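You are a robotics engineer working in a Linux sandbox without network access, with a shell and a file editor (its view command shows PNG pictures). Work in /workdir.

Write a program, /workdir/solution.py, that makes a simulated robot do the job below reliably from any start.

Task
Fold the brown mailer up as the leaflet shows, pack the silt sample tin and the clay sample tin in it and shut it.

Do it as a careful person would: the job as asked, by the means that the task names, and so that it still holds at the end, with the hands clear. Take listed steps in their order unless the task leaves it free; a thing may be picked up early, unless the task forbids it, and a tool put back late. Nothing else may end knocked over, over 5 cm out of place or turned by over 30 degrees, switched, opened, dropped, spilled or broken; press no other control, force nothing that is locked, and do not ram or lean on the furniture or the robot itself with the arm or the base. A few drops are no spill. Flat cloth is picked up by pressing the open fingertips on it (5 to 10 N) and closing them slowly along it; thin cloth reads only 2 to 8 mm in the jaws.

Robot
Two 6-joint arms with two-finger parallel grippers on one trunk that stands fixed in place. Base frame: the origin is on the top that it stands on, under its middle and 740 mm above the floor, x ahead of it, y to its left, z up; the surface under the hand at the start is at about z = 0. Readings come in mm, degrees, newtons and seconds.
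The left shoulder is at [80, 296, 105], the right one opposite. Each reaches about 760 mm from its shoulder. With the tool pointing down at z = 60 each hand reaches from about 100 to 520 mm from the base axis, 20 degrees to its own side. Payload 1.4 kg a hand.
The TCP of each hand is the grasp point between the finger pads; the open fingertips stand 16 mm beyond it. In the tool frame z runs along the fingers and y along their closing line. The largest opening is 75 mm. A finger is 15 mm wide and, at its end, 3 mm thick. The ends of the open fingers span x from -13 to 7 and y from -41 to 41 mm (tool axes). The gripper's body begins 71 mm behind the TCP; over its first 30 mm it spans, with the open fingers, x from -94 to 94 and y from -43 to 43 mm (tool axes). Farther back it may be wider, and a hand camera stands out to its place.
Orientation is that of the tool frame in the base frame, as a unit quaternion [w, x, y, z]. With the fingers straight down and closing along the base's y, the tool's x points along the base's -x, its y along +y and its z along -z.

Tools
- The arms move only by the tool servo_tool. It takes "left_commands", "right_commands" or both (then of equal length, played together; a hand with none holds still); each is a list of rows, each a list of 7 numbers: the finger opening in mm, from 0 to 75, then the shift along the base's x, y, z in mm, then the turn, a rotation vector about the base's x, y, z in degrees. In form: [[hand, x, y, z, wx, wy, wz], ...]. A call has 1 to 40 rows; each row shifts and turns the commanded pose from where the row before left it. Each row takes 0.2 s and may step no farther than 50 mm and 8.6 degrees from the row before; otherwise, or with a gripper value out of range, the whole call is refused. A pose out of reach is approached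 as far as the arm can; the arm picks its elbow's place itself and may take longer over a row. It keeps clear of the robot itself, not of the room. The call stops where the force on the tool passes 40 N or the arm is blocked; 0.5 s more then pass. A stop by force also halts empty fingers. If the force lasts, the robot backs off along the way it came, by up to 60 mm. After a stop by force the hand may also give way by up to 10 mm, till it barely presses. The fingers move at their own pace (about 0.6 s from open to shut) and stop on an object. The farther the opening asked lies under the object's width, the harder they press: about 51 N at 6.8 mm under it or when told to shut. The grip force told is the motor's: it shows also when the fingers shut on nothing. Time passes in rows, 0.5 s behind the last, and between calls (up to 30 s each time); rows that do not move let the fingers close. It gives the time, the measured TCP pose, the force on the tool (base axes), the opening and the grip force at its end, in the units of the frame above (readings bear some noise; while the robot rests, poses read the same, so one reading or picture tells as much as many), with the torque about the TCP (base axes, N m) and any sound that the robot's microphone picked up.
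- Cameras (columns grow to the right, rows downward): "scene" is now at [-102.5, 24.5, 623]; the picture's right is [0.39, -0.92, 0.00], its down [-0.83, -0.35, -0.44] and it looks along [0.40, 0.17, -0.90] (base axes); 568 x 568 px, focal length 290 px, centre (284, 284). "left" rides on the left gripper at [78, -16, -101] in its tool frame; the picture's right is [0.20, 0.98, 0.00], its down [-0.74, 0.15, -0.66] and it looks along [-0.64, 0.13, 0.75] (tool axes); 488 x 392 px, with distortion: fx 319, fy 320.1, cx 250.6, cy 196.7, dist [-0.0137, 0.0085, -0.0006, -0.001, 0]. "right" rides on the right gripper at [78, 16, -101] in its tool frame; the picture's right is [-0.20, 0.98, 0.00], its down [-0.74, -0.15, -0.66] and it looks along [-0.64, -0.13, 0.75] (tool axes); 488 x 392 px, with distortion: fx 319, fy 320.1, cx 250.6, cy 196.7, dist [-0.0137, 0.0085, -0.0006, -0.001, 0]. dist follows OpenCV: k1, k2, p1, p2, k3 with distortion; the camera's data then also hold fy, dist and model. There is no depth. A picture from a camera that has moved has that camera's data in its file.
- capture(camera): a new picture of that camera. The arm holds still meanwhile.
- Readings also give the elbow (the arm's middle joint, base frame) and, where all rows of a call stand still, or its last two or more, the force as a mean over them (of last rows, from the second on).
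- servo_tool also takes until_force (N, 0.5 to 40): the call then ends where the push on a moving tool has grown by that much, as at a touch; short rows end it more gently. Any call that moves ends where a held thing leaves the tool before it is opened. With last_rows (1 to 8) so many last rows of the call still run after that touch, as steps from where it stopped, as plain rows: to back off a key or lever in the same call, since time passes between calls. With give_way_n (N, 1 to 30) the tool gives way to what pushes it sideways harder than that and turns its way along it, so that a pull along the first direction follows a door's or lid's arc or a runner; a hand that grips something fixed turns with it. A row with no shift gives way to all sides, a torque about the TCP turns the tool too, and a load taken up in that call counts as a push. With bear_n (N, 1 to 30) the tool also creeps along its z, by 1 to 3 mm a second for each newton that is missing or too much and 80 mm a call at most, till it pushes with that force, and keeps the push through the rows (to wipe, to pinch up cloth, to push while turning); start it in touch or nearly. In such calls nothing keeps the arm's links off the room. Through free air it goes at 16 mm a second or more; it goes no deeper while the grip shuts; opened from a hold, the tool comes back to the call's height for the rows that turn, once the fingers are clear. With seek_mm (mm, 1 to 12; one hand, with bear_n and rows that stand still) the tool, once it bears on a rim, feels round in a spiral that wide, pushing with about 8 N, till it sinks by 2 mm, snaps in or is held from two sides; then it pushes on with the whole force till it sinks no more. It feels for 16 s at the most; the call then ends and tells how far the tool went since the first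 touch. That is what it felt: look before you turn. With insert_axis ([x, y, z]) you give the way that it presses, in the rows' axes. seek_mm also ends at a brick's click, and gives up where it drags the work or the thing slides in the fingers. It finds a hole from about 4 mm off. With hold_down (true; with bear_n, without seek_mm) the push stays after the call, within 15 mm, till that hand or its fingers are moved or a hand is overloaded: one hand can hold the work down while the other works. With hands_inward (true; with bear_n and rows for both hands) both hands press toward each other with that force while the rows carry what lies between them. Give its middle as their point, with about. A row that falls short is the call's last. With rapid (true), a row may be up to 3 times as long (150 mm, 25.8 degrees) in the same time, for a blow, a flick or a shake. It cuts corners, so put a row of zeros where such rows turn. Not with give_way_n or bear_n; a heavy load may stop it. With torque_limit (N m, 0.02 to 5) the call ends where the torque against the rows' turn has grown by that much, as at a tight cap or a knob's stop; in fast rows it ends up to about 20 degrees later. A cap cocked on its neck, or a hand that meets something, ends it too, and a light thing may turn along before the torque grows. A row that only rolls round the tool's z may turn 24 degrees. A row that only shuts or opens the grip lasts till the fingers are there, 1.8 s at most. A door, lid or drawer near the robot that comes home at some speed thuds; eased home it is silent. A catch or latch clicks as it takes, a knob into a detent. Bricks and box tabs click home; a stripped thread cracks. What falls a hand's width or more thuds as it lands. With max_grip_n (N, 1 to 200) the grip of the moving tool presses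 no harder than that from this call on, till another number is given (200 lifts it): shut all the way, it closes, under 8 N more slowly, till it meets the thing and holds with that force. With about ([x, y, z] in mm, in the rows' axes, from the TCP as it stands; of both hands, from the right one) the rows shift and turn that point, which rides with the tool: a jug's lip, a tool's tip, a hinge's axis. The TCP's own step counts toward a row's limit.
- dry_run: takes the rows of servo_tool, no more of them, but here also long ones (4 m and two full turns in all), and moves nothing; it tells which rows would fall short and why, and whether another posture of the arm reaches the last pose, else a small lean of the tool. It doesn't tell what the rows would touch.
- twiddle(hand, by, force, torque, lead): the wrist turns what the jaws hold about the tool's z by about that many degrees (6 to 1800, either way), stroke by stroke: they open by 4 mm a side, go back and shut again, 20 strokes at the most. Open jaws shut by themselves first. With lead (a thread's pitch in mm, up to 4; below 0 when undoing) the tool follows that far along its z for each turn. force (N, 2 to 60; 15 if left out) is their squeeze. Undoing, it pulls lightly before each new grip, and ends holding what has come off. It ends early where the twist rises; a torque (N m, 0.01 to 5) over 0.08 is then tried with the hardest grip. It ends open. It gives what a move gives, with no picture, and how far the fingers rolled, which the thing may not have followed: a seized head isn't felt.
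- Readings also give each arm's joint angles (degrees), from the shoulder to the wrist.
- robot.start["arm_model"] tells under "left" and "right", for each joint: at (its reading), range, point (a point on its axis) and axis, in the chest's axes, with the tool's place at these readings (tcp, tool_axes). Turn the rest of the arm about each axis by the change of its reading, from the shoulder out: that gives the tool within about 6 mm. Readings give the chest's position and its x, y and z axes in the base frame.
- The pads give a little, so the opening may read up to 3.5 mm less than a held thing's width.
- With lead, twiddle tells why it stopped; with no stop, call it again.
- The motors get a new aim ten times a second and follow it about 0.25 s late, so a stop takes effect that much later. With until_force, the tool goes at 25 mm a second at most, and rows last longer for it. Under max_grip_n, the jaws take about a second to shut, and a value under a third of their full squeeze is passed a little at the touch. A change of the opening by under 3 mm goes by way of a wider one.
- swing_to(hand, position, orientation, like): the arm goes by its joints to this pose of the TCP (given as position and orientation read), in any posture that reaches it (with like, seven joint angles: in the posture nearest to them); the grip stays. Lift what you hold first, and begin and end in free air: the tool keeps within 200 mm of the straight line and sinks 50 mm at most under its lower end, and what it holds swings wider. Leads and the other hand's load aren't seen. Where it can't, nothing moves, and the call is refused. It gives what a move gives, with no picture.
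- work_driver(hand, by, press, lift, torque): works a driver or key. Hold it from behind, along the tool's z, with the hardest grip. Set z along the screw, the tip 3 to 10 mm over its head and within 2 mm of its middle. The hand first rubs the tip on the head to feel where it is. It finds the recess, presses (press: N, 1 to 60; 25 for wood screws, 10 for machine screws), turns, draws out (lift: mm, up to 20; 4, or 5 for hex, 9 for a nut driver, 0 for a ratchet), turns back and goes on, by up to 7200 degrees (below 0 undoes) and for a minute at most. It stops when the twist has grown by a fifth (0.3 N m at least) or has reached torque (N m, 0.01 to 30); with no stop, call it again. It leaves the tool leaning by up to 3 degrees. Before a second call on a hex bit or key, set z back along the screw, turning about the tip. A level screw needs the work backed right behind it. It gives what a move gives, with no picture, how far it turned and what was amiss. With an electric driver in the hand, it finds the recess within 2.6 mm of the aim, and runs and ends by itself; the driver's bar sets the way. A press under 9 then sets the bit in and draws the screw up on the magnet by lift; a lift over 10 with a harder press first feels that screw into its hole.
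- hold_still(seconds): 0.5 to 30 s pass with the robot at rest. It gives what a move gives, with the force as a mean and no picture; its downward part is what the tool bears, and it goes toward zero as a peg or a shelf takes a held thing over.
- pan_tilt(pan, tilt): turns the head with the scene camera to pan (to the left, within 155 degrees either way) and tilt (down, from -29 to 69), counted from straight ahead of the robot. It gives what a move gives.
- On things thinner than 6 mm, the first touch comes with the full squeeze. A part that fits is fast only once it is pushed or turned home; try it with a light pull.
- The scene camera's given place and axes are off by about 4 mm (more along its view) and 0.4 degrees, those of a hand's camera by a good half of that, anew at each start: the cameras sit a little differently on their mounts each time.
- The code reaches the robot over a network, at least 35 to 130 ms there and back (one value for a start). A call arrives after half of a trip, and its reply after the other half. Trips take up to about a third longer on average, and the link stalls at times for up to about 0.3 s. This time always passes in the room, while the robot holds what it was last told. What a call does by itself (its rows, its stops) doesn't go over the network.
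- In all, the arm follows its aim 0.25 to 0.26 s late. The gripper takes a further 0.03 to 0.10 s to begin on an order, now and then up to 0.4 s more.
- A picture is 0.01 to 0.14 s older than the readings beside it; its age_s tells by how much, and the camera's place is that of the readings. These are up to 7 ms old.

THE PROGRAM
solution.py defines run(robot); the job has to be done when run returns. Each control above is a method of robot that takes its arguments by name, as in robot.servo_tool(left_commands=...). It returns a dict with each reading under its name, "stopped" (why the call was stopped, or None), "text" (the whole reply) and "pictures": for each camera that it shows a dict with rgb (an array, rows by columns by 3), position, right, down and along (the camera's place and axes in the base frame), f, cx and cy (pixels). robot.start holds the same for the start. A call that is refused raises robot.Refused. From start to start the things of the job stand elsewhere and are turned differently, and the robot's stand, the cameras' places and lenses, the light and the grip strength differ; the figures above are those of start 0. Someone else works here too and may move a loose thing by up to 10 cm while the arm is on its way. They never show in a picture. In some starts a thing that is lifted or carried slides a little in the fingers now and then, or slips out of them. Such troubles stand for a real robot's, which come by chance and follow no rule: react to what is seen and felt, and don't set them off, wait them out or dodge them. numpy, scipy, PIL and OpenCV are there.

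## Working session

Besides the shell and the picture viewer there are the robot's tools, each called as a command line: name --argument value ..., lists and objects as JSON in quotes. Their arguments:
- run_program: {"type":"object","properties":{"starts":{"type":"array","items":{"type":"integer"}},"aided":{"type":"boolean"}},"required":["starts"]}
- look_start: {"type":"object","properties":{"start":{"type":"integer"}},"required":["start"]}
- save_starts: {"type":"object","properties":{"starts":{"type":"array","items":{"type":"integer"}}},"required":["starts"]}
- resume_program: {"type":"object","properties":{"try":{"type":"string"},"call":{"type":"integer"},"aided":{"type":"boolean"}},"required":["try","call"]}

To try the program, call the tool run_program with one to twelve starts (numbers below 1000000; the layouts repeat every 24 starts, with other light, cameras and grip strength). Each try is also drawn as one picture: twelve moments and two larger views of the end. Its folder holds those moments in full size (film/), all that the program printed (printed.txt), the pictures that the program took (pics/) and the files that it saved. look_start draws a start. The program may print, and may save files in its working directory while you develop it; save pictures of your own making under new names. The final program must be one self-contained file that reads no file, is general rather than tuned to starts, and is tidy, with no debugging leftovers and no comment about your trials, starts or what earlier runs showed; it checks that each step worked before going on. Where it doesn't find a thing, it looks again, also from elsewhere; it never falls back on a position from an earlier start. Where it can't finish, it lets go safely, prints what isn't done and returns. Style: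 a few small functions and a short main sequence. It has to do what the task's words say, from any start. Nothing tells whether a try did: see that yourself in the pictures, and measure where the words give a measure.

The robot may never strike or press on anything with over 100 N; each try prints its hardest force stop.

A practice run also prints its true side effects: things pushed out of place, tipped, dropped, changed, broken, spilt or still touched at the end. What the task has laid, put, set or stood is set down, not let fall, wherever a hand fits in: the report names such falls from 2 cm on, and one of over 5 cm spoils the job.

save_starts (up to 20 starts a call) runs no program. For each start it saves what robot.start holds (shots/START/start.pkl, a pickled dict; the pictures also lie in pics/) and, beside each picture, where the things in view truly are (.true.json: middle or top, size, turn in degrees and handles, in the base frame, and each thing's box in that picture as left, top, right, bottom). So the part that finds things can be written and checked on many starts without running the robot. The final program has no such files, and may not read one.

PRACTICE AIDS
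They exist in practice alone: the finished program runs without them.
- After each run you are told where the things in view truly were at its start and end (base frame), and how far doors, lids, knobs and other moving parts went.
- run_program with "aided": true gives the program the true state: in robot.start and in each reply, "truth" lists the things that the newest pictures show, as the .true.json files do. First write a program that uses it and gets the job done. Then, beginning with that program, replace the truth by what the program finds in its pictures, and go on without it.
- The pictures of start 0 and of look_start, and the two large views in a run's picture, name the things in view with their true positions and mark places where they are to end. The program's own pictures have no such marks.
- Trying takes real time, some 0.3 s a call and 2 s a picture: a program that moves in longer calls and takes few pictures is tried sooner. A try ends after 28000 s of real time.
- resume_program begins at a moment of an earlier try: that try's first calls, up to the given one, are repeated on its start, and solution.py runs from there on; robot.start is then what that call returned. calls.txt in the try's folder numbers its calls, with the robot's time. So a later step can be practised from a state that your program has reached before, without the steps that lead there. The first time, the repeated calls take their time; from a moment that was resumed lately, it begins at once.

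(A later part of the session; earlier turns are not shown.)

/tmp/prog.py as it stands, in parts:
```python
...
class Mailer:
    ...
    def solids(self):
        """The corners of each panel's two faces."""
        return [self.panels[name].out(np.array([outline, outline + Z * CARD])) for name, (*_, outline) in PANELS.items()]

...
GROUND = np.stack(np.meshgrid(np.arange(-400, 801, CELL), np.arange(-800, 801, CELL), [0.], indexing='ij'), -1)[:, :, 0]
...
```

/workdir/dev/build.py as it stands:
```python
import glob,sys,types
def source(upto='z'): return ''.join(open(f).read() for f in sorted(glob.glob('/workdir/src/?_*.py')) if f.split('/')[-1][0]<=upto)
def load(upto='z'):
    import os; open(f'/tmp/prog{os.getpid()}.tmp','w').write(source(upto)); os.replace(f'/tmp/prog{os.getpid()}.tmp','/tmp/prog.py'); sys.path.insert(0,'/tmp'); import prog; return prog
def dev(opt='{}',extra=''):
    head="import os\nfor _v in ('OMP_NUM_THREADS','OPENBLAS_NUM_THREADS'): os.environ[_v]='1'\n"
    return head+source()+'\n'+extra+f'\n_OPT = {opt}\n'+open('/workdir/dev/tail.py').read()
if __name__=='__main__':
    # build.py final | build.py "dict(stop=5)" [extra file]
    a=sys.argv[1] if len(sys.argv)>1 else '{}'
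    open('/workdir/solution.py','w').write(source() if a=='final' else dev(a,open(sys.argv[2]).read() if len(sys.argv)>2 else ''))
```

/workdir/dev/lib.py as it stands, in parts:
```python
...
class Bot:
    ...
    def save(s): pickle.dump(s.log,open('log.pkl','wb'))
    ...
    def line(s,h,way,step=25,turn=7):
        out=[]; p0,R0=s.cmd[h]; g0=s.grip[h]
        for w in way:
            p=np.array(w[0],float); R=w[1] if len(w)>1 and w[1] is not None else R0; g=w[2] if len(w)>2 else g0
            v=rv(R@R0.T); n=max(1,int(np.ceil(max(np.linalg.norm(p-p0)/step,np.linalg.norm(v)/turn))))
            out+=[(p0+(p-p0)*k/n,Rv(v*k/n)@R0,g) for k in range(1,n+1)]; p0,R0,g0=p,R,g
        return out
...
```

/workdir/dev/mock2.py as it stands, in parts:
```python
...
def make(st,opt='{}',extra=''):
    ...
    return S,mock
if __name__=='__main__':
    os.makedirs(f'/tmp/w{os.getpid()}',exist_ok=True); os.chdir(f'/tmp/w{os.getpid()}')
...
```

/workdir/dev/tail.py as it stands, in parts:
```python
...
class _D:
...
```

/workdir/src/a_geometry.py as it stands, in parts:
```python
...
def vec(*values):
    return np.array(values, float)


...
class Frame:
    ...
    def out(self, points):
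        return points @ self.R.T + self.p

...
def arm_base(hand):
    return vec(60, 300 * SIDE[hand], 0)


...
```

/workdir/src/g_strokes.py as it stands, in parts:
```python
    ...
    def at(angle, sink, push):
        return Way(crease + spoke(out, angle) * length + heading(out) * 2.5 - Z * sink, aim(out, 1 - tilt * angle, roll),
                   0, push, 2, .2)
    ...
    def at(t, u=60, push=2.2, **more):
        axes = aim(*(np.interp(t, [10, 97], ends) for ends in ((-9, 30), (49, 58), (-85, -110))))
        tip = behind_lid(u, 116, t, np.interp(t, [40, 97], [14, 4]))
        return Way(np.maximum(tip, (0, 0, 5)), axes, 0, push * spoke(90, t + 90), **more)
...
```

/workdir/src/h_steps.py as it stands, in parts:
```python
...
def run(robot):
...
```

```bash
cd /workdir; cat src/f_blank.py
```

```text
# ---------------------------------------------------------------- getting to know the place

CELL = 10
GROUND = np.stack(np.meshgrid(np.arange(-400, 801, CELL), np.arange(-800, 801, CELL), [0.], indexing='ij'), -1)[:, :, 0]


def on_ground(layer, points, coarse=1):
    cells = np.rint((points[..., :2] - GROUND[0, 0, :2]) / (CELL * coarse)).astype(int)
    return layer[np.clip(cells[..., 0], 0, layer.shape[0] - 1), np.clip(cells[..., 1], 0, layer.shape[1] - 1)]


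def table_map(picture, mailer):
    """How far each cell of the ground is inside the table: the smooth, bright surface round the blank."""
    pixels = picture.project(GROUND)
    light = np.log(picture.sample(cv2.medianBlur(picture.rgb.sum(2), 5), pixels) + .01)
    apart = mailer.distance(GROUND)
    seen = (picture.sample(picture.clear, pixels) > .5) & (apart > 12)
    near = seen & (apart < 50)
    smooth = cv2.morphologyEx(light, cv2.MORPH_GRADIENT, np.ones((2, 2))) < .07
    alike = seen & smooth & (np.abs(light - np.median(light[near]) + .05) < .4)
    patches = cv2.connectedComponents(alike.astype(np.uint8), connectivity=4)[1]
    table = np.isin(patches, patches[near & alike]) | (apart < 5)
    nearest = distance_transform_edt(~(seen | table), return_distances=False, return_indices=True)
    table = cv2.morphologyEx(table[tuple(nearest)].astype(np.uint8), cv2.MORPH_CLOSE, np.ones((13, 13)))
    return CELL * distance_transform_edt(cv2.medianBlur(table, 11))


def note_tins(job, picture):
    """Takes the tins that the picture shows in place of the nearest known ones, and gives them."""
    seen = find_tins(picture)
    apart = [(min([FAR] + [norm(foot - other) for other in seen]), foot) for foot in job.tins]
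    job.tins = (seen + [foot for distance, foot in sorted(apart, key=lambda a: -a[0]) if distance > 45])[:2]
    for hand, side in SIDE.items():
        job.span[hand] = max([job.span[hand]] + [2 * side * foot[1] - 300 for foot in seen])
    return seen


def survey(job):
    """Finds the leaflet, the blank and the table with the head's camera."""
    rig = job.rig
    first = rig.robot.start['pictures']['scene']
    job.leaflet = find_leaflet(rig.picture('scene', None, first)[0])
    note_tins(job, rig.picture('scene', job.leaflet, first)[0])
    job.park(*SIDE)
    best = 0
    for pan, tilt in ((0, 64), (-40, 60), (40, 60), (130, 69), (-130, 69)):
        rig.call('pan_tilt', pan=pan, tilt=tilt)
        job.leaflet = job.leaflet or find_leaflet(job.picture('scene'))
        picture = job.picture('scene')
        mailer = search_pose(picture, Mailer({'x': 150}), 450, range(0, 360, 6))
        mailer, edges, share = fit_outline(picture, mailer, {'x': 20, 'y': 20, 'yaw': 10}, (6, 4, 3, 2))
        if share > .5 and len(edges.pixels) > best:
            best, job.mailer = len(edges.pixels), mailer
            job.table = table_map(picture, mailer) if job.table is None else job.table
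        if job.leaflet and job.mailer:
            break
    if pan:
        rig.call('pan_tilt', pan=0, tilt=64)
    if not job.mailer:
        raise Trouble('the blank is not seen')


def viewpoints(job, hand, targets, distances):
    """Postures, with ample room round the hand, in which its camera looks at the targets; and the camera's frames."""
    count, mount = len(targets), job.rig.mounts[hand]
    R = (rot(Z, job.random.uniform(0, 360, count)) @ rot(Y, job.random.uniform(130, 180, count))
         @ rot(Z, job.random.uniform(0, 360, count)))
    eyes = targets - R[..., 2] * job.random.uniform(*distances, (count, 1))
    axes = R @ mount.R.T
    q = job.rig.posture_for(hand, eyes + axes @ (TIP - mount.p), axes)
    good = np.flatnonzero((spare(q) > 8) & (np.abs(q[:, 4] - 90) < 60))
    centres, gaps = job.gaps(hand, q[good], job.rig.gap[hand])
    wrists = centres[:, BALL_LINK > 2]
    within = (wrists[..., 0] + np.abs(wrists[..., 1])).max(1) < max(640, np.abs(targets[:, :2]).sum(1).max() + 60)
    good = good[((gaps - ROOM_IN_TRANSIT).min(1) > [16, 15, 35, 35, 25, 25]).all(1) & within]
    return q[good], [Frame(eyes[k], R[k]) for k in good]


def spread_views(job, hand, count):
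    """Postures that show much of the blank's outline and are as unlike each other and earlier ones as can be."""
    targets = job.mailer.frame.out(job.random.uniform((-70, -30, 0), (70, 140, 0), (2500, 3)))
    q, cameras = viewpoints(job, hand, targets, (200, 330))
    lens, outline = job.rig.lenses[hand], job.mailer.place(EDGE_POINT, EDGE_PANEL)[::9]
    size = np.array(lens.clear.shape[::-1])
    shown = np.array([(np.abs(lens.project(outline, camera) / size - .5) < .48).all(1).mean() for camera in cameras])
    q = q[shown > min(.55, np.percentile(shown, 60))]
    used = [posture(hand, s.tool_read.p, s.tool_read.R) for s in job.sightings if s.camera == hand] or [PARK]
    chosen = []
    for _ in range(count):
        chosen.append(q[norm((q[:, None] - np.array(used + chosen)) * [1.5, 1.5, 1.5, 1, 1, .6]).min(1).argmax()])
    tour = [job.rig.q(hand)]
    while chosen:
        tour.append(chosen.pop(int(np.abs(np.array(chosen) - tour[-1]).max(1).argmin())))
    return tour[1:]


def sighting(job, camera):
    picture, read = job.rig.picture(camera, job.leaflet)
    edges = blank_edges(picture, job.mailer)
    return [Sighting(camera, picture, read, camera in SIDE and job.rig.read(camera), edges, len(job.lies))] if edges else []


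def touch_blank(job, hand):
    spots = job.mailer.frame.out(np.array([(0, v, CARD) for v in range(-70, 221, 40)] + [(u, 0, CARD) for u in (-170, 170)]))
    found = job.best_of([(hand, abs(norm(spot - arm_base(hand)) - 230) / 10,
                          [Way(spot + Z * z, aim(0, 0, roll)) for z in (45, 0)]) for spot in spots for roll in range(0, 360, 30)],
                        alone=True)
    if found:
        with suppress(NoWay):
            job.reach(hand, found[1][0])
            job.rig.land(hand, found[1][1])
            job.lift(hand)
        job.park(hand)


def refit(job):
    job.rig.errors, job.lies = calibrate(job.sightings, job.lies, job.rig.touches)
    job.mailer = job.lies[-1]
    job.look()


def learn_errors(job, views=7):
    """Works out how far the arms and cameras are from their readings by looking at the flat blank from many postures
    and by touching it."""
    for hand in SIDE:
        for _ in range(3):
            job.look()
            lie, seen = job.mailer, sighting(job, 'scene')
            for q in spread_views(job, hand, views):
                with suppress(NoWay):
                    job.travel(hand, q)
                    seen += sighting(job, hand)
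            job.park(hand)
            job.look()
            if len(seen) > views - 2 and norm(job.mailer.frame.p - lie.frame.p) < 3:
                break
        else:
            raise Trouble(f'the {hand} camera does not make out the blank')
        job.sightings += seen
        job.lies.append(lie)
    refit(job)
    for hand in SIDE:
        touch_blank(job, hand)
    refit(job)


# ---------------------------------------------------------------- the tins

GRIP_HEIGHT = 6


def holds_tin(job, hand):
    return job.rig.gap[hand] == 0 and job.rig.opening(hand) > 35


def search_tins(job, *likely):
    """Looks with the head's camera and then, till both tins are known, with the hands' at the likely spots and all round."""
    note_tins(job, job.picture('scene'))
    around = [vec(x, y * s, 0) for x, y in ((60, 130), (130, 470), (300, 200), (340, 440), (480, 480)) for s in (1, -1)]
    for spot in (*likely, *around):
        if len(job.tins) == 2:
            return
        hand = 'left' if spot[1] > 0 else 'right'
        job.park(OTHER[hand])
        q, _ = viewpoints(job, hand, np.tile(spot, (1500, 1)), (230, 300))
        for goal in q[np.argsort(np.abs(q - job.rig.q(hand)).max(1))[:3]]:
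            with suppress(NoWay):
                job.travel(hand, goal)
                note_tins(job, job.picture(hand))
                break
    if len(job.tins) < 2:
        raise Trouble('a sample tin is not seen')


def grip_options(hand, foot, leans=()):
    """Ways to grip a tin that stands here, from straight above or with these leans."""
    turned = [(0, aim(0, 0, roll)) for roll in range(0, 360, 10)]
    turned += [(lean, aim(azimuth, lean, roll)) for lean in leans for azimuth in range(0, 360, 10) for roll in (0, 180)]
    grips = [(lean, Way(foot + Z * GRIP_HEIGHT, axes, 75)) for lean, axes in turned]
    return [(hand, 2 * lean, [grip.moved(grip.axes[:, 2] * -60), grip]) for lean, grip in grips]


def pick_up(job, hand, ways):
    """Grips the tin at the last waypoint and lifts it off the table. False if it is elsewhere or does not stay in the fingers."""
    rig, foot = job.rig, ways[-1].tip * [1, 1, 0]
    job.park(OTHER[hand])
    job.reach(hand, ways[0])
    job.tins = [other for other in job.tins if norm(other - foot) > 1]
    shift = min((seen - foot for seen in note_tins(job, job.picture(hand))), key=norm, default=X * FAR)
    if norm(shift) > 12:
        if len(job.tins) < 2:
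            search_tins(job, foot)
        return False
    above, grip = (way.moved(shift, step=15) for way in ways)
    rig.follow(hand, [above.moved(grip.axes[:, 2] * 25)])
    if rig.follow(hand, [grip], until_force=22):
        rig.follow(hand, [replace(grip, gap=0, stay=.8), grip.moved(Z * 25, gap=0, step=12)])
        if holds_tin(job, hand):
            job.tins = [other for other in job.tins if norm(other - foot) > 20]
            return True
    rig.follow(hand, [above])
    return False


def set_down(job, hand, down, gap):
    """Lowers the held tin to the waypoint, or till it stands, and opens the fingers."""
    rig = job.rig
    rig.follow(hand, [down.moved(Z * 18, gap=0, step=20)])
    if not rig.follow(hand, [replace(down, gap=0, step=4)], until_force=20):
        down = rig.here(hand)
    rig.follow(hand, [replace(down, gap=0, stay=.2), replace(down, gap=gap, stay=.8),
                      down.moved(down.axes[:, 2] * -70, gap=gap, step=20)])


def rest_options(job, hand, grip):
    """Ways to set down a tin, held so, out of the way and within easy reach."""
    options = []
    for foot in (vec(x, y * SIDE[hand], 0) for x in (130, 215, 290) for y in (400, 440, 480)):
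        if job.mailer.distance(foot) > 70 and all(norm(foot - other) > 105 for other in job.tins):
            sure = on_ground(job.table, foot) > 50
            cost = norm(foot - vec(215, 400 * SIDE[hand], 0)) / 20 if sure else norm(foot - arm_base(hand))
            for turn in range(0, 360, 30):
                down = Way(foot + Z * GRIP_HEIGHT, rot(Z, turn) @ grip.axes, 75)
                options.append((hand, cost + abs(wrap(turn)) / 60, [down.moved(Z * 25), down]))
    return options


def move_aside(job, foot):
    """Makes one try at standing the tin beside an arm."""
    for hand in sorted(SIDE, key=lambda h: norm(foot - arm_base(h))):
        taking = job.best_of(grip_options(hand, foot, (10, 20, 35)))
        leaving = taking and job.best_of(rest_options(job, hand, taking[1][-1]))
        if leaving:
            break
    else:
        raise Trouble('a sample tin cannot be moved aside')
    if pick_up(job, *taking):
        above, down = leaving[1]
        job.reach(hand, replace(above, gap=0))
        if holds_tin(job, hand):
            set_down(job, hand, down, 75)
            job.tins.append(down.tip * [1, 1, 0])
        job.park(hand)


def clear_table(job):
    """Finds both tins and moves those that stand where the mailer is to be folded."""
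    for _ in range(12):
        search_tins(job)
        foot = min(job.tins, key=lambda foot: abs(foot[1]))
        if abs(foot[1]) > 350:
            return job.park(*SIDE)
        move_aside(job, foot)
    raise Trouble('a sample tin does not stay in the fingers')


# ---------------------------------------------------------------- sliding the flat blank

FRICTION_MIDDLE, FRICTION_RADIUS = vec(0, 51.5, 0), 132
PUSH_LEAN, PUSH_RUN_UP, PUSH_LAG = 18, 13, 5


def push_table():
    """Every push on an edge, in the blank's frame: the fingertip's path, and the blank's shift and turn along it."""
    right = [(202, -24, 180), (202, 0, 180), (202, 24, 180), (178, 49.3, -90), (178, -49.3, 90), (160, -50, 90),
             (120, 169, 180), (30, 262, -90), (30, -108.5, 90), (68, -108.5, 90)]
    paths, shifts, turns = [], [], []
    for u, v, inward in right + [(-u, v, 180 - inward) for u, v, inward in right] + [(0, 262, -90)]:
        for slant in (-10, 0, 10):
            point, force = vec(u, v, 0), heading(inward + slant)
            spin = np.cross(point - FRICTION_MIDDLE, force)[2] / FRICTION_RADIUS ** 2
            speed = norm(force + spin * np.cross(Z, point - FRICTION_MIDDLE))
            for length in (10, 18, 30, 45, 65, 90, 115, 145):
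                travel = np.linspace(0, length, 7) / speed
                turn = np.degrees(spin * travel)
                shift = rot(Z, turn / 2) @ (force - spin * np.cross(Z, FRICTION_MIDDLE))
                shift *= (travel * np.sinc(turn / 360))[:, None]
                path = shift + rot(Z, turn) @ (point + PUSH_LAG * heading(inward))
                paths.append(np.r_[[point - PUSH_RUN_UP * heading(inward)], path])
                shifts.append(shift)
                turns.append(turn)
    return np.array(paths), np.array(shifts), np.array(turns)


PUSH_PATH, PUSH_SHIFT, PUSH_TURN = push_table()


def push_axes(azimuth, roll):
    """The fingers trail, so that the arm's give lifts them rather than digs them in."""
    return aim(azimuth, PUSH_LEAN, roll) @ rot(Y, -14)


def reach_map(job):
    """For cells of the ground and twelve directions, one bit for each hand and roll that can push there."""
    cells = GROUND[::3, ::3]
    bits = np.zeros((*cells.shape[:2], 12), int)
    for first, hand in zip((0, 12), SIDE):
        near = (np.abs(norm(cells - arm_base(hand)) - 360) < 235) & (cells[..., 0] > -130) & (cells[..., 0] < 520)
        for direction, roll in np.ndindex(12, 12):
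            free = job.ease(hand, cells[near], push_axes(30 * direction, 30 * roll), alone=True) > 8
            bits[near, direction] |= free << (first + roll)
    return bits


def plan_push(job, bits, goal, slack, inside):
    """The first of the fewest pushes found that bring the blank to the goal (x, y, yaw); None if none are found.

    A beam search, in which the blank's middle stays so far inside the table."""
    outline = EDGE_POINT[::12]
    room = np.min([norm(GROUND - foot) - TIN_RADIUS for foot in job.tins]
                  + [leaflet_distance(job.leaflet, GROUND) if job.leaflet else GROUND[..., 2] + FAR], 0)
    least = min(15, on_ground(room, job.mailer.frame.out(outline)).min() - 3)
    poses, firsts, visited = job.mailer.pose[None], None, set()
    for _ in range(14):
        R, places = rot(Z, poses[:, 2]), poses * [1, 1, 0]
        paths = PUSH_PATH[:, [0, 4, 7]] @ np.swapaxes(R, 1, 2)[:, None] + places[:, None, None]
        shared = np.bitwise_and.reduce(on_ground(bits, paths, 3), axis=2)
        direction = np.rint(bearing(paths[:, :, 2] - paths[:, :, 0]) / 30).astype(int)[..., None] + [-1, 0, 1]
        able = np.take_along_axis(shared, direction % 12, 2).any(2) & (on_ground(job.table, paths) > 20).all(2)
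        able &= (on_ground(room, paths) > 15).all(2)
        if firsts is None:
            able[:, job.barred] = False
        parent, push = np.nonzero(able)
        after = places[parent] + apply(R[parent], PUSH_SHIFT[push, -1]) + (poses[parent, 2] + PUSH_TURN[push, -1])[:, None] * Z
        middle = after * [1, 1, 0] + rot(Z, after[:, 2]) @ FRICTION_MIDDLE
        miss = np.abs(pose_misses(after, goal) / slack).max(1)
        away = norm(middle - np.r_[goal[:2], 0] - rot(Z, goal[2]) @ FRICTION_MIDDLE) / 110
        order = np.argsort(np.where(miss < .7, miss - 1, away + np.abs(wrap(after[:, 2] - goal[2])) / 45))[:6000]
        order = order[on_ground(job.table, middle[order]) >= inside]
        stages = rot(Z, poses[parent[order], 2:] + PUSH_TURN[push[order]][:, 2::2])
        swept = (outline @ np.swapaxes(stages, 2, 3) + places[parent[order], None, None]
                 + (PUSH_SHIFT[push[order]][:, 2::2] @ np.swapaxes(R[parent[order]], 1, 2))[:, :, None])
        kept = []
        for k in order[on_ground(room, swept).min((1, 2)) >= least]:
            key = tuple(np.rint(after[k] / [20, 20, 8]))
            if miss[k] < .7:
                return push[k] if firsts is None else firsts[parent[k]]
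            if key not in visited and len(kept) < 250:
                visited.add(key)
                kept.append(k)
        if not kept:
            break
        poses, firsts = after[kept], push[kept] if firsts is None else firsts[parent[kept]]


def push_blank(job, push):
    """Makes one of the table's pushes. False if no hand can, or there is no table to start from."""
    path, frame = PUSH_PATH[push], job.mailer.frame
    along = heading(bearing(path[-1] - path[1]))
    options = [(hand, abs(turn) / 5, [Way(tip, push_axes(bearing(along) + turn, roll)).placed(frame)
                                      for tip in (path[0] + Z * 45, path[0], path[4], path[-1], path[-1] + Z * 45)])
               for hand in SIDE for turn in range(-45, 46, 15) for roll in range(0, 360, 15)]
    found = job.best_of(options, alone=True)
    if not found:
        return False
    hand, (above, start, *_) = found
    job.park(OTHER[hand])
    try:
        job.reach(hand, above)
        job.look()
        if norm(job.mailer.frame.out(path[0]) - start.tip) > 5:
            return True
        shift = job.rig.land(hand, start)
    except NoWay:
        return False
    job.rig.follow(hand, [replace(start, tip=frame.out(tip) + shift - Z * min(5, 1 + 2 * k), step=5,
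                                  push=frame.R @ along * 3 - Z * 2) for k, tip in enumerate(path[1:])])
    job.lift(hand)
    x, y, _ = frame.out(PUSH_SHIFT[push, -1])
    job.mailer = job.mailer.at((x, y, wrap(job.mailer['yaw'] + PUSH_TURN[push, -1])))
    job.look()
    return True


def lay_blank(job, leeway=1, goal=(95, 5, -94), slack=(8, 14, 5)):
    """Slides the blank, push by push on its edges, to where both hands can work on it."""
    bits = None
    for _ in range(40):
        if job.mailer.is_near(goal, leeway * vec(*slack)):
            return job.park(*SIDE)
        bits = reach_map(job) if bits is None else bits
        plans = (plan_push(job, bits, goal, slack, inside) for inside in (120, 85, 50))
        push = next((push for push in plans if push is not None), None)
        if push is None:
            raise Trouble('no way is found to slide the blank into place')
        job.barred += [other for other, path in enumerate(PUSH_PATH)
                       if norm(path[0] - PUSH_PATH[push, 0]) < 1 and norm(path[-1] - PUSH_PATH[push, -1]) < 25]
        if push_blank(job, push):
            job.barred = []
    raise Trouble('the blank does not slide into place')
```

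```bash
cd /workdir/dev; export OMP_NUM_THREADS=1; for s in 7 16; do (timeout 500 python3 mock2.py "dict(steps=lambda s:[s[0]]+s[2:4]+s[5:])" $s > /tmp/mock$s.txt 2>&1 &) ; done; sleep 100; cat /tmp/mock7.txt /tmp/mock16.txt; grep -E "MOCK|no route|TROUBLE" /tmp/trace7.txt /tmp/trace16.txt | cut -c1-200
```

```text
# 7 ALL OK 790.2 
   pics 74 cpu 35 pushes 3
# 16 ALL OK 778.4000000000001 
   pics 72 cpu 35 pushes 2
/tmp/trace7.txt:189   MOCK right servo_tool<stroke<roll_side_in<lock_side<persist {'other': 4}
/tmp/trace7.txt:214   MOCK left servo_tool<stroke<roll_side_in<lock_side<persist {'other': 4}
/tmp/trace7.txt:223   MOCK left servo_tool<travel<reach<pick_up<pack_tins<persist {'wide': 598}
/tmp/trace7.txt:224   MOCK left servo_tool<pick_up<pack_tins<persist {'wide': 598}
/tmp/trace7.txt:225   MOCK left servo_tool<pick_up<pack_tins<persist {'wide': 598}
/tmp/trace7.txt:226   MOCK left servo_tool<pick_up<pack_tins<persist {'wide': 598}
/tmp/trace7.txt:228   MOCK left servo_tool<travel<reach<approach<put_in<pack_tins< {'wide': 589}
/tmp/trace16.txt:184   MOCK right servo_tool<stroke<roll_side_in<lock_side<persist {'other': 4}
/tmp/trace16.txt:209   MOCK left servo_tool<stroke<roll_side_in<lock_side<persist {'other': 4}
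/tmp/trace16.txt:218   MOCK left servo_tool<travel<reach<pick_up<pack_tins<persist {'wide': 533}
/tmp/trace16.txt:219   MOCK left servo_tool<pick_up<pack_tins<persist {'wide': 533}
/tmp/trace16.txt:220   MOCK left servo_tool<pick_up<pack_tins<persist {'wide': 534}
/tmp/trace16.txt:221   MOCK left servo_tool<pick_up<pack_tins<persist {'wide': 534}
/tmp/trace16.txt:223   MOCK left servo_tool<travel<reach<approach<put_in<pack_tins< {'wide': 532}
```

```bash
cd /workdir; python3 - <<'E'
from PIL import Image
ims=[Image.open(f'shots/{s}/pics/000_scene.png').convert('RGB') for s in (5,21,22)]
W=Image.new('RGB',(568*3,568))
for i,m in enumerate(ims): W.paste(m,(568*i,0))
W.save('/tmp/m.png')
import json
for s in (5,21,22):
    T={t['name']:t for c in ('left','right','scene') for t in json.load(open(f'shots/{s}/pics/000_{c}.true.json'))['things']}
    for k in ('brown mailer','mailer leaflet','silt sample tin','clay sample tin'): print(s,k,{a:b for a,b in T.get(k,{}).items() if a in('centre','yaw','size')})
E
cat src/b_things.py; cat dev/pushsim.py
```

```text
5 brown mailer {'centre': [248.0, -348.0, 2.0], 'size': [176.0, 108.0, 3.0], 'yaw': -75.0}
5 mailer leaflet {'centre': [543.0, -94.0, 133.0], 'size': [420.0, 193.0, 265.0], 'yaw': -51.0}
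5 silt sample tin {'centre': [40.0, 87.0, 12.0], 'size': [47.0, 47.0, 23.0], 'yaw': 22.0}
5 clay sample tin {'centre': [434.0, -499.0, 12.0], 'size': [47.0, 47.0, 23.0], 'yaw': -161.0}
21 brown mailer {'centre': [281.0, -305.0, 2.0], 'size': [176.0, 108.0, 3.0], 'yaw': -79.0}
21 mailer leaflet {'centre': [496.0, -51.0, 133.0], 'size': [420.0, 193.0, 265.0], 'yaw': -34.0}
21 silt sample tin {'centre': [126.0, -89.0, 12.0], 'size': [47.0, 47.0, 23.0], 'yaw': -70.0}
21 clay sample tin {'centre': [408.0, -582.0, 12.0], 'size': [47.0, 47.0, 23.0], 'yaw': 132.0}
22 brown mailer {'centre': [232.0, -369.0, 2.0], 'size': [176.0, 108.0, 3.0], 'yaw': -23.0}
22 mailer leaflet {'centre': [487.0, -66.0, 133.0], 'size': [420.0, 193.0, 265.0], 'yaw': -45.0}
22 silt sample tin {'centre': [132.0, -67.0, 12.0], 'size': [47.0, 47.0, 23.0], 'yaw': -123.0}
22 clay sample tin {'centre': [582.0, -493.0, 12.0], 'size': [47.0, 47.0, 23.0], 'yaw': -166.0}
# ---------------------------------------------------------------- the things' shapes

CARD = 3
TIN_RADIUS, TIN_HEIGHT = 23.5, 23
LEAFLET_LEAN = 26.8
SHEET = Frame(vec(0, 0, 0), rot(X, 90 - LEAFLET_LEAN))  # the printed face, from the middle of its foot


def cut_out():
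    """The panels: parent, a point of the crease, the bearing from the crease outwards, outline."""
    def box(u0, u1, v0, v1):
        return [(u0, v0), (u1, v0), (u1, v1), (u0, v1)]
    flap = [(72, 213.6), (72, 236), (69, 250), (62, 258), (52, 262)]
    ear = [(85, 56), (130, 56), (133, 60), (133, 90), (109, 105), (85, 106.5)]
    wing = [(77, 109.5), (85, 112), (95, 119), (108, 134), (120, 152), (120, 186), (77, 205)]
    panels = {'base': (None, (0, 0), 0, box(-88.3, 88.3, -54, 54)),
              'front': ('base', (0, -54), -90, box(-85, 85, -108.5, -54)),
              'back': ('base', (0, 54), 90, box(-85, 85, 54, 108.9)),
              'lid': ('back', (0, 108.9), 90, box(-77, 77, 108.9, 213.6)),
              'flap': ('lid', (0, 213.6), 90, flap + [(-u, v) for u, v in flap[::-1]])}
    for hand, s in SIDE.items():
        for name, parent, u, outline in (
                ('front ear', 'front', 85, np.multiply(ear, [1, -1])), ('back ear', 'back', 85, ear),
                ('wing', 'lid', 77, wing), ('wall', 'base', 88.3, box(88.3, 143.3, -54.3, 54.3)),
                ('rim', f'{hand} wall', 143.3, box(143.3, 150.2, -50.5, 50.5)),
                ('lining', f'{hand} rim', 150.2, [(150.2, -50.5), (202, -48), (202, 48), (150.2, 50.5)])):
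            panels[f'{hand} {name}'] = (parent, (-s * u, 0), 90 + 90 * s, np.multiply(outline, [-s, 1]))
    return {name: (parent, vec(*crease, CARD / 2), np.cross(heading(out), Z), np.insert(vec(*outline), 2, 0, axis=1))
            for name, (parent, crease, out, outline) in panels.items()}


PANELS = cut_out()


def edge_samples(step=4):
    """Points along all the panels' edges, the edges' directions there, and the panels' numbers."""
    rows = []
    for number, (*_, outline) in enumerate(PANELS.values()):
        for a, b in zip(outline, np.roll(outline, -1, 0)):
            n = round(norm(b - a) / step)
            rows += [(*(a + (b - a) * (k + .5) / n), *((b - a) / norm(b - a)), number) for k in range(n)]
    rows = np.array(rows)
    return rows[:, :3], rows[:, 3:6], rows[:, 6].astype(int)


EDGE_POINT, EDGE_ALONG, EDGE_PANEL = edge_samples()


def pose_misses(poses, goal):
    return np.stack([poses[..., 0] - goal[0], poses[..., 1] - goal[1], wrap(poses[..., 2] - goal[2])], -1)


class Mailer:
    """The mailer in one state: x, y, z, pitch, roll, yaw and each panel's angle at its crease; 0 if left out."""

    def __init__(self, state):
        self.state = state
        self.frame = Frame(vec(self['x'], self['y'], self['z']),
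                           rot(Z, self['yaw']) @ rot(X, self['pitch']) @ rot(Y, self['roll']))
        self.pose, self.panels = vec(self['x'], self['y'], self['yaw']), {}
        for name, (parent, crease, axis, _) in PANELS.items():
            R = rot(axis, self[name])
            self.panels[name] = self.panels.get(parent, self.frame) @ Frame(crease - R @ crease, R)

    def __getitem__(self, name):
        return self.state.get(name, 0.)

    def but(self, changes):
        return Mailer({**self.state, **changes})

    def at(self, pose):
        return self.but(dict(zip(('x', 'y', 'yaw'), pose)))

    def misses(self, pose):
        return pose_misses(self.pose, pose)

    def is_near(self, pose, slack):
        return (np.abs(self.misses(pose)) < slack).all()

    def place(self, points, panels):
        """Where points of the flat blank are now."""
        frames = self.panels.values()
        return apply(np.array([f.R for f in frames])[panels], points) + np.array([f.p for f in frames])[panels]

    def solids(self):
        """The corners of each panel's two faces."""
        return [self.panels[name].out(np.array([outline, outline + Z * CARD])) for name, (*_, outline) in PANELS.items()]

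    def distance(self, points):
        return np.min([box_distance(self.panels[name].into(points), outline.min(0), outline.max(0) + Z * CARD)
                       for name, (*_, outline) in PANELS.items()], 0)


def box_distance(points, low, high):
    return norm(points - np.clip(points, low, high))


def leaflet_distance(leaflet, points):
    """From the wedge that holds the sheet and its prop."""
    local = leaflet.into(points)
    beyond = np.stack([np.abs(local[..., 0]) - 210, local[..., 1] - 193, local[..., 2] - 265,
                       SHEET.into(local)[..., 2]], -1)
    return np.where(beyond.max(-1) > 0, norm(np.maximum(beyond, 0)), beyond.max(-1))


import os; os.environ['OPENBLAS_NUM_THREADS']=os.environ['OMP_NUM_THREADS']='1'
import mock2,sys,numpy as np,time
os.chdir('/tmp')
for st in map(int,sys.argv[2:]):
    S,mock=mock2.make(st,'dict(stop=3)'); S.run(mock); job=S._D.job; m0=job.mailer; bits=S.reach_map(job); S.reach_map=lambda j:bits; S.Job.park=lambda *a:None; out=[]
    for seed in range(int(sys.argv[1])):
        r=np.random.default_rng(seed); job.mailer=m0; n=[0,0]; T=[]
        def push(job,k):
            path,frame=S.PUSH_PATH[k],job.mailer.frame; along=S.heading(S.bearing(path[-1]-path[1]))
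            options=[(hand,abs(turn)/5,[S.Way(tip,S.push_axes(S.bearing(along)+turn,roll)).placed(frame) for tip in (path[0]+S.Z*45,path[0],path[4],path[-1],path[-1]+S.Z*45)]) for hand in S.SIDE for turn in range(-45,46,15) for roll in range(0,360,15)]
            if not job.best_of(options,alone=True): n[1]+=1; return False
            n[0]+=1; L=S.norm(path[-1]-path[1]); f=max(0,1+r.normal()*4/L)*(r.uniform(.3,1) if r.random()<.12 else 1); t=S.PUSH_TURN[k,-1]*f; dt=t*r.uniform(-.3,.15)+r.normal()*L/100
            pt=path[1]; sh=S.PUSH_SHIFT[k,-1]*f; sh=sh+S.rot(S.Z,t)@pt-S.rot(S.Z,t+dt)@pt+np.r_[r.normal(size=2)*L/30,0]; x,y,_=frame.out(sh)
            job.mailer=job.mailer.but(dict(x=x,y=y,yaw=S.wrap(job.mailer['yaw']+t+dt))); T.append((round(x),round(y),round(job.mailer['yaw']))); return True
        S.push_blank=push
        try: S.lay_blank(job); out.append(f'{n[0]}/{n[1]}')
        except S.Trouble as e: out.append(f'FAIL {str(e)[:6]} {n} {T[-3:]}')
    print(st,out,flush=True)
```

View /tmp/m.png

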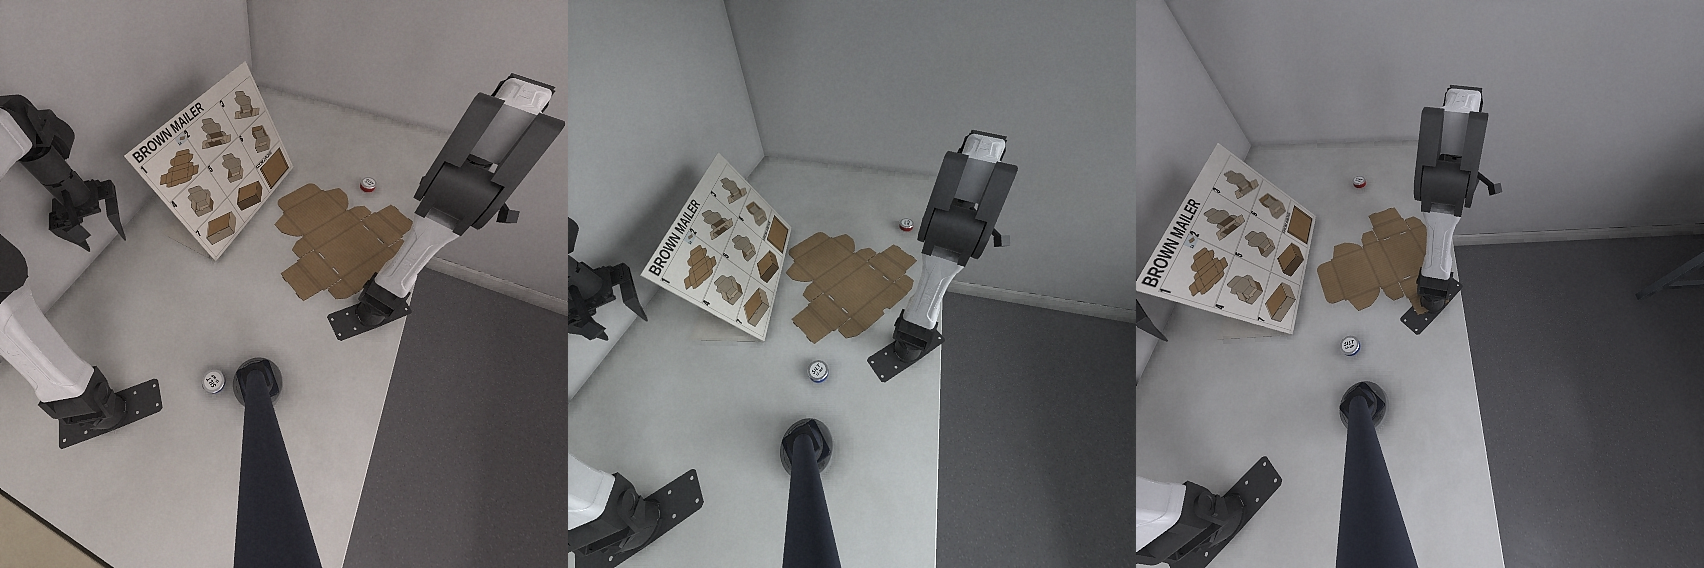

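```bash
cd /workdir/dev; cat ../src/a_geometry.py | sed -n 95,205p; cat > topc.py <<'E'
import mock2,sys,numpy as np,cv2,os
os.chdir('/tmp')
def draw(S,job,poses=(),sc=.62):
    px=lambda p:(int((500-p[1])*sc),int((800-p[0])*sc))
    im=np.full((int(1100*sc),int(1250*sc),3),255,np.uint8)
    for i in range(0,S.GROUND.shape[0]):
        for k in range(0,S.GROUND.shape[1]):
            if job.table[i,k]<=0: cv2.circle(im,px(S.GROUND[i,k]),3,(200,200,200),-1)
    for x in range(-200,801,100): cv2.line(im,px((x,500)),px((x,-750)),(230,230,230)); cv2.putText(im,str(x),px((x,495)),0,.35,(0,0,0))
    for y in range(-700,501,100): cv2.line(im,px((800,y)),px((-300,y)),(230,230,230)); cv2.putText(im,str(y),px((780,y)),0,.35,(0,0,0))
    def blank(m,c):
        for s in m.solids(): cv2.polylines(im,[np.array([px(p) for p in s[0]])],True,c)
    blank(job.mailer,(30,90,150))
    for p,c in poses: blank(job.mailer.at(p),c)
    L=job.leaflet; cv2.polylines(im,[np.array([px(L.out(S.vec(*p,0))) for p in ((-210,0),(210,0),(210,193),(-210,193))])],True,(0,0,255),2)
    for t in job.tins: cv2.circle(im,px(t),int(23*sc),(255,0,0),2)
    for b in S.KEPT_CLEAR:
        if b[2]<80: cv2.circle(im,px(b),int(b[3]*sc),(0,0,0),1)
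    for h in S.SIDE: cv2.circle(im,px(S.arm_base(h)),int(40*sc),(0,0,0),2)
    return im
if __name__=='__main__':
    ims=[]
    for st in map(int,sys.argv[1:]):
        S,mock=mock2.make(st,'dict(stop=1)'); S.run(mock); job=S._D.job
        ims.append(draw(S,job,[((95,5,-94),(0,160,0))]))
    cv2.imwrite('/tmp/m.png',np.hstack(ims))
E
python3 topc.py 5 21 22
```

```text
    """The frame of a shift and a rotation vector."""
    return Frame(values[:3], from_rotvec(values[3:6]))


# ---------------------------------------------------------------- the arms' shape

LINKS = np.array([(20, 0, 41), (0, 0, 264), (-60, 0, 245), (0, 0, 73.5), (0, 0, 0), (44.2, 0, 166.5)])
LIMITS = np.array([(-148, -88, 28, -88, 2, -118), (173, 118, 175, 88, 178, 118)], float)
STIFFNESS = vec(250, 330, 330, 17, 17, 9)  # of the joints, N m per radian
MASSES = ((1, (0, 0, 132), 1.4), (2, (-30, 0, 122), 1.0), (3, (0, 0, 37), .45), (5, (0, 0, 20), .4),
          (5, (10, 0, 90), .7))
TIP = vec(1, 0, 14.2)  # between the fingertips, from the TCP

# Balls that cover the robot: link (6: from the TCP), middle as on the left arm, radius.
BALLS = np.array(
    [(0, 0, 0, 0, 45), (0, 12, 0, 38, 54)] + [(1, 0, 0, z, 38) for z in (50, 100, 150, 200)] + [(1, 0, 0, 264, 50)]
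    + [(2, -50, 0, 10, 42)] + [(2, -60, 0, z, 33) for z in (60, 110, 160, 205)]
    + [(3, 0, 0, 0, 47), (3, -20, 0, 36, 37), (3, -66, 0, 72, 46), (4, 0, 0, -8, 32), (4, 0, 0, 30, 30)]
    + [(6, -44, 0, -102, 30)] + [(6, x, y, -72, 17) for x in (-80, -45, -10) for y in (-28, 0, 28)]
    + [(6, 85, -17, -109, 19), (6, 55, -13, -108, 11), (6, 30, -10, -108, 11), (6, 5, -8, -108, 11)], float)
FINGER_BALLS = np.array([(1, 1, 11, 6), (-3, 2, 1, 9), (-3, 4, -14, 10), (-19, 4, -13, 9), (-5, 7, -33, 12),
                         (-28, 7, -31, 12), (-7, 11, -51, 14), (-42, 11, -49, 14)], float)
BALL_LINK = np.r_[BALLS[:, 0], [6] * 2 * len(FINGER_BALLS)].astype(int)
BALL_RADIUS = np.r_[BALLS[:, 4], FINGER_BALLS[:, 3], FINGER_BALLS[:, 3]]
STAND = np.array([(-9, 0, 28, 56), (-14, 0, 84, 41)] + [(8 - z * .27, 0, z, 27) for z in range(125, 600, 35)], float)
KEPT_CLEAR = np.r_[STAND, [(58, y, z, 44) for y in (-370, -230, 230, 370) for z in (10, 48)]]


def arm_base(hand):
    return vec(60, 300 * SIDE[hand], 0)


def chain(hand, q):
    """Places of the six joints and the TCP, the links' axes and the joints' axes, for any array of postures."""
    s, q = SIDE[hand], np.asarray(q, float) - [0, 0, 0, 0, 90, 0]
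    local = np.array([-s * Z, Y, Y, Y, -s * X, -s * Z])
    R = [rot(local[0], q[..., 0])]
    for j in range(1, 6):
        R.append(R[-1] @ rot(local[j], q[..., j]))
    R = np.stack(R, -3)
    steps = apply(R, LINKS)
    points = arm_base(hand) + 64 * Z + np.cumsum(np.insert(steps, 0, 0, axis=-2), -2)
    return points, R, apply(R, local)


def tool_frame(hand, q):
    points, R, _ = chain(hand, q)
    return Frame(points[..., 6, :], R[..., 5, :, :])


def posture(hand, p, R):
    """Joint angles that put the TCP at p with axes R."""
    s, upper, fore = SIDE[hand], norm(LINKS[1]), norm(LINKS[2])
    wrist = p - R @ LINKS[5] - arm_base(hand)
    yaw = bearing(wrist)
    R = rot(Z, -yaw) @ R
    bend = np.degrees(np.arcsin(np.clip(-R[..., 1, 2], -1, 1)))
    pitch = (np.degrees(np.arctan2(R[..., 0, 2], R[..., 2, 2])) + 45) % 360 - 45
    roll = bearing((rot(X, -bend) @ rot(Y, -pitch) @ R)[..., 0])
    r = norm(wrist[..., :2]) - 20 - 73.5 * np.sin(np.radians(pitch))
    z = wrist[..., 2] - 105 - 73.5 * np.cos(np.radians(pitch))
    stretch = (r * r + z * z - upper ** 2 - fore ** 2) / (2 * upper * fore)
    knee = np.arccos(np.clip(stretch, -1, 1))
    shoulder = np.degrees(np.arctan2(r, z) - np.arctan2(fore * np.sin(knee), upper + fore * np.cos(knee)))
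    elbow = np.degrees(knee + np.arctan2(60, 245))
    return np.stack([-s * yaw, shoulder, elbow, pitch - shoulder - elbow, 90 - s * bend, -s * roll], -1)


def spare(q):
    """How many degrees the joints keep from their limits, and from bringing the wrist over the arm's base."""
    out = np.sin(np.radians(np.cumsum(q[..., 1:4], -1) - [0, 13.8, 0])) @ [264, 252, 73.5] + 20
    return np.minimum(np.minimum(q - LIMITS[0], LIMITS[1] - q).min(-1), (out - 45) / 4)


def ball_centres(hand, q, gap):
    points, R, _ = chain(hand, q)
    finger = FINGER_BALLS[:, :3] + Y * gap / 2
    local = np.r_[BALLS[:, 1:4], finger, finger * [1, -1, 1]] * [1, SIDE[hand], 1]
    return points[..., BALL_LINK, :] + apply(R[..., np.minimum(BALL_LINK, 5), :, :], local)


def weight_torques(hand, q):
    points, R, axes = chain(hand, q)
    torques = np.zeros(np.shape(q))
    for link, middle, mass in MASSES:
        lever = (points[..., link, :] + R[..., link, :, :] @ middle)[..., None, :] - points[..., :6, :]
        torques += (np.cross(lever, -Z * mass * 9.81e-3) * axes).sum(-1) * (np.arange(6) <= link)
    return torques


# An arm's errors: joint offsets (6), sag per N m (4), shift and tilt of its base (5), its camera's mount (6).
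ARM_ERROR_MEAN = np.r_[[0] * 6, .1, .1, .6, .6, [0] * 11]
ARM_ERROR_SPREAD = np.r_[[3] * 6, .1, .1, .3, .5, 8, 8, 8, 1, 1, 2, 2, 2, .3, .3, .3]
ARM_HEIGHT_ERROR = np.eye(21)[12]
HEAD_ERROR_SPREAD = vec(3, 3, 5, .4, .4, .4)


def joint_errors(hand, q, errors):
    return errors[:6] + np.r_[0, errors[6:10], 0] * weight_torques(hand, q)


def stand_error(hand, errors):
    return nudged(np.r_[arm_base(hand) + errors[10:13], errors[13:15], 0]) @ Frame(-arm_base(hand), np.eye(3))


def true_tool(hand, reading, errors):
    """Where the tool truly is when it reads so."""
    q = posture(hand, reading.p, reading.R)
    return stand_error(hand, errors) @ tool_frame(hand, q + joint_errors(hand, q, errors))


ALL OK 4.0 
ALL OK 4.4 
ALL OK 4.800000000000001 
```

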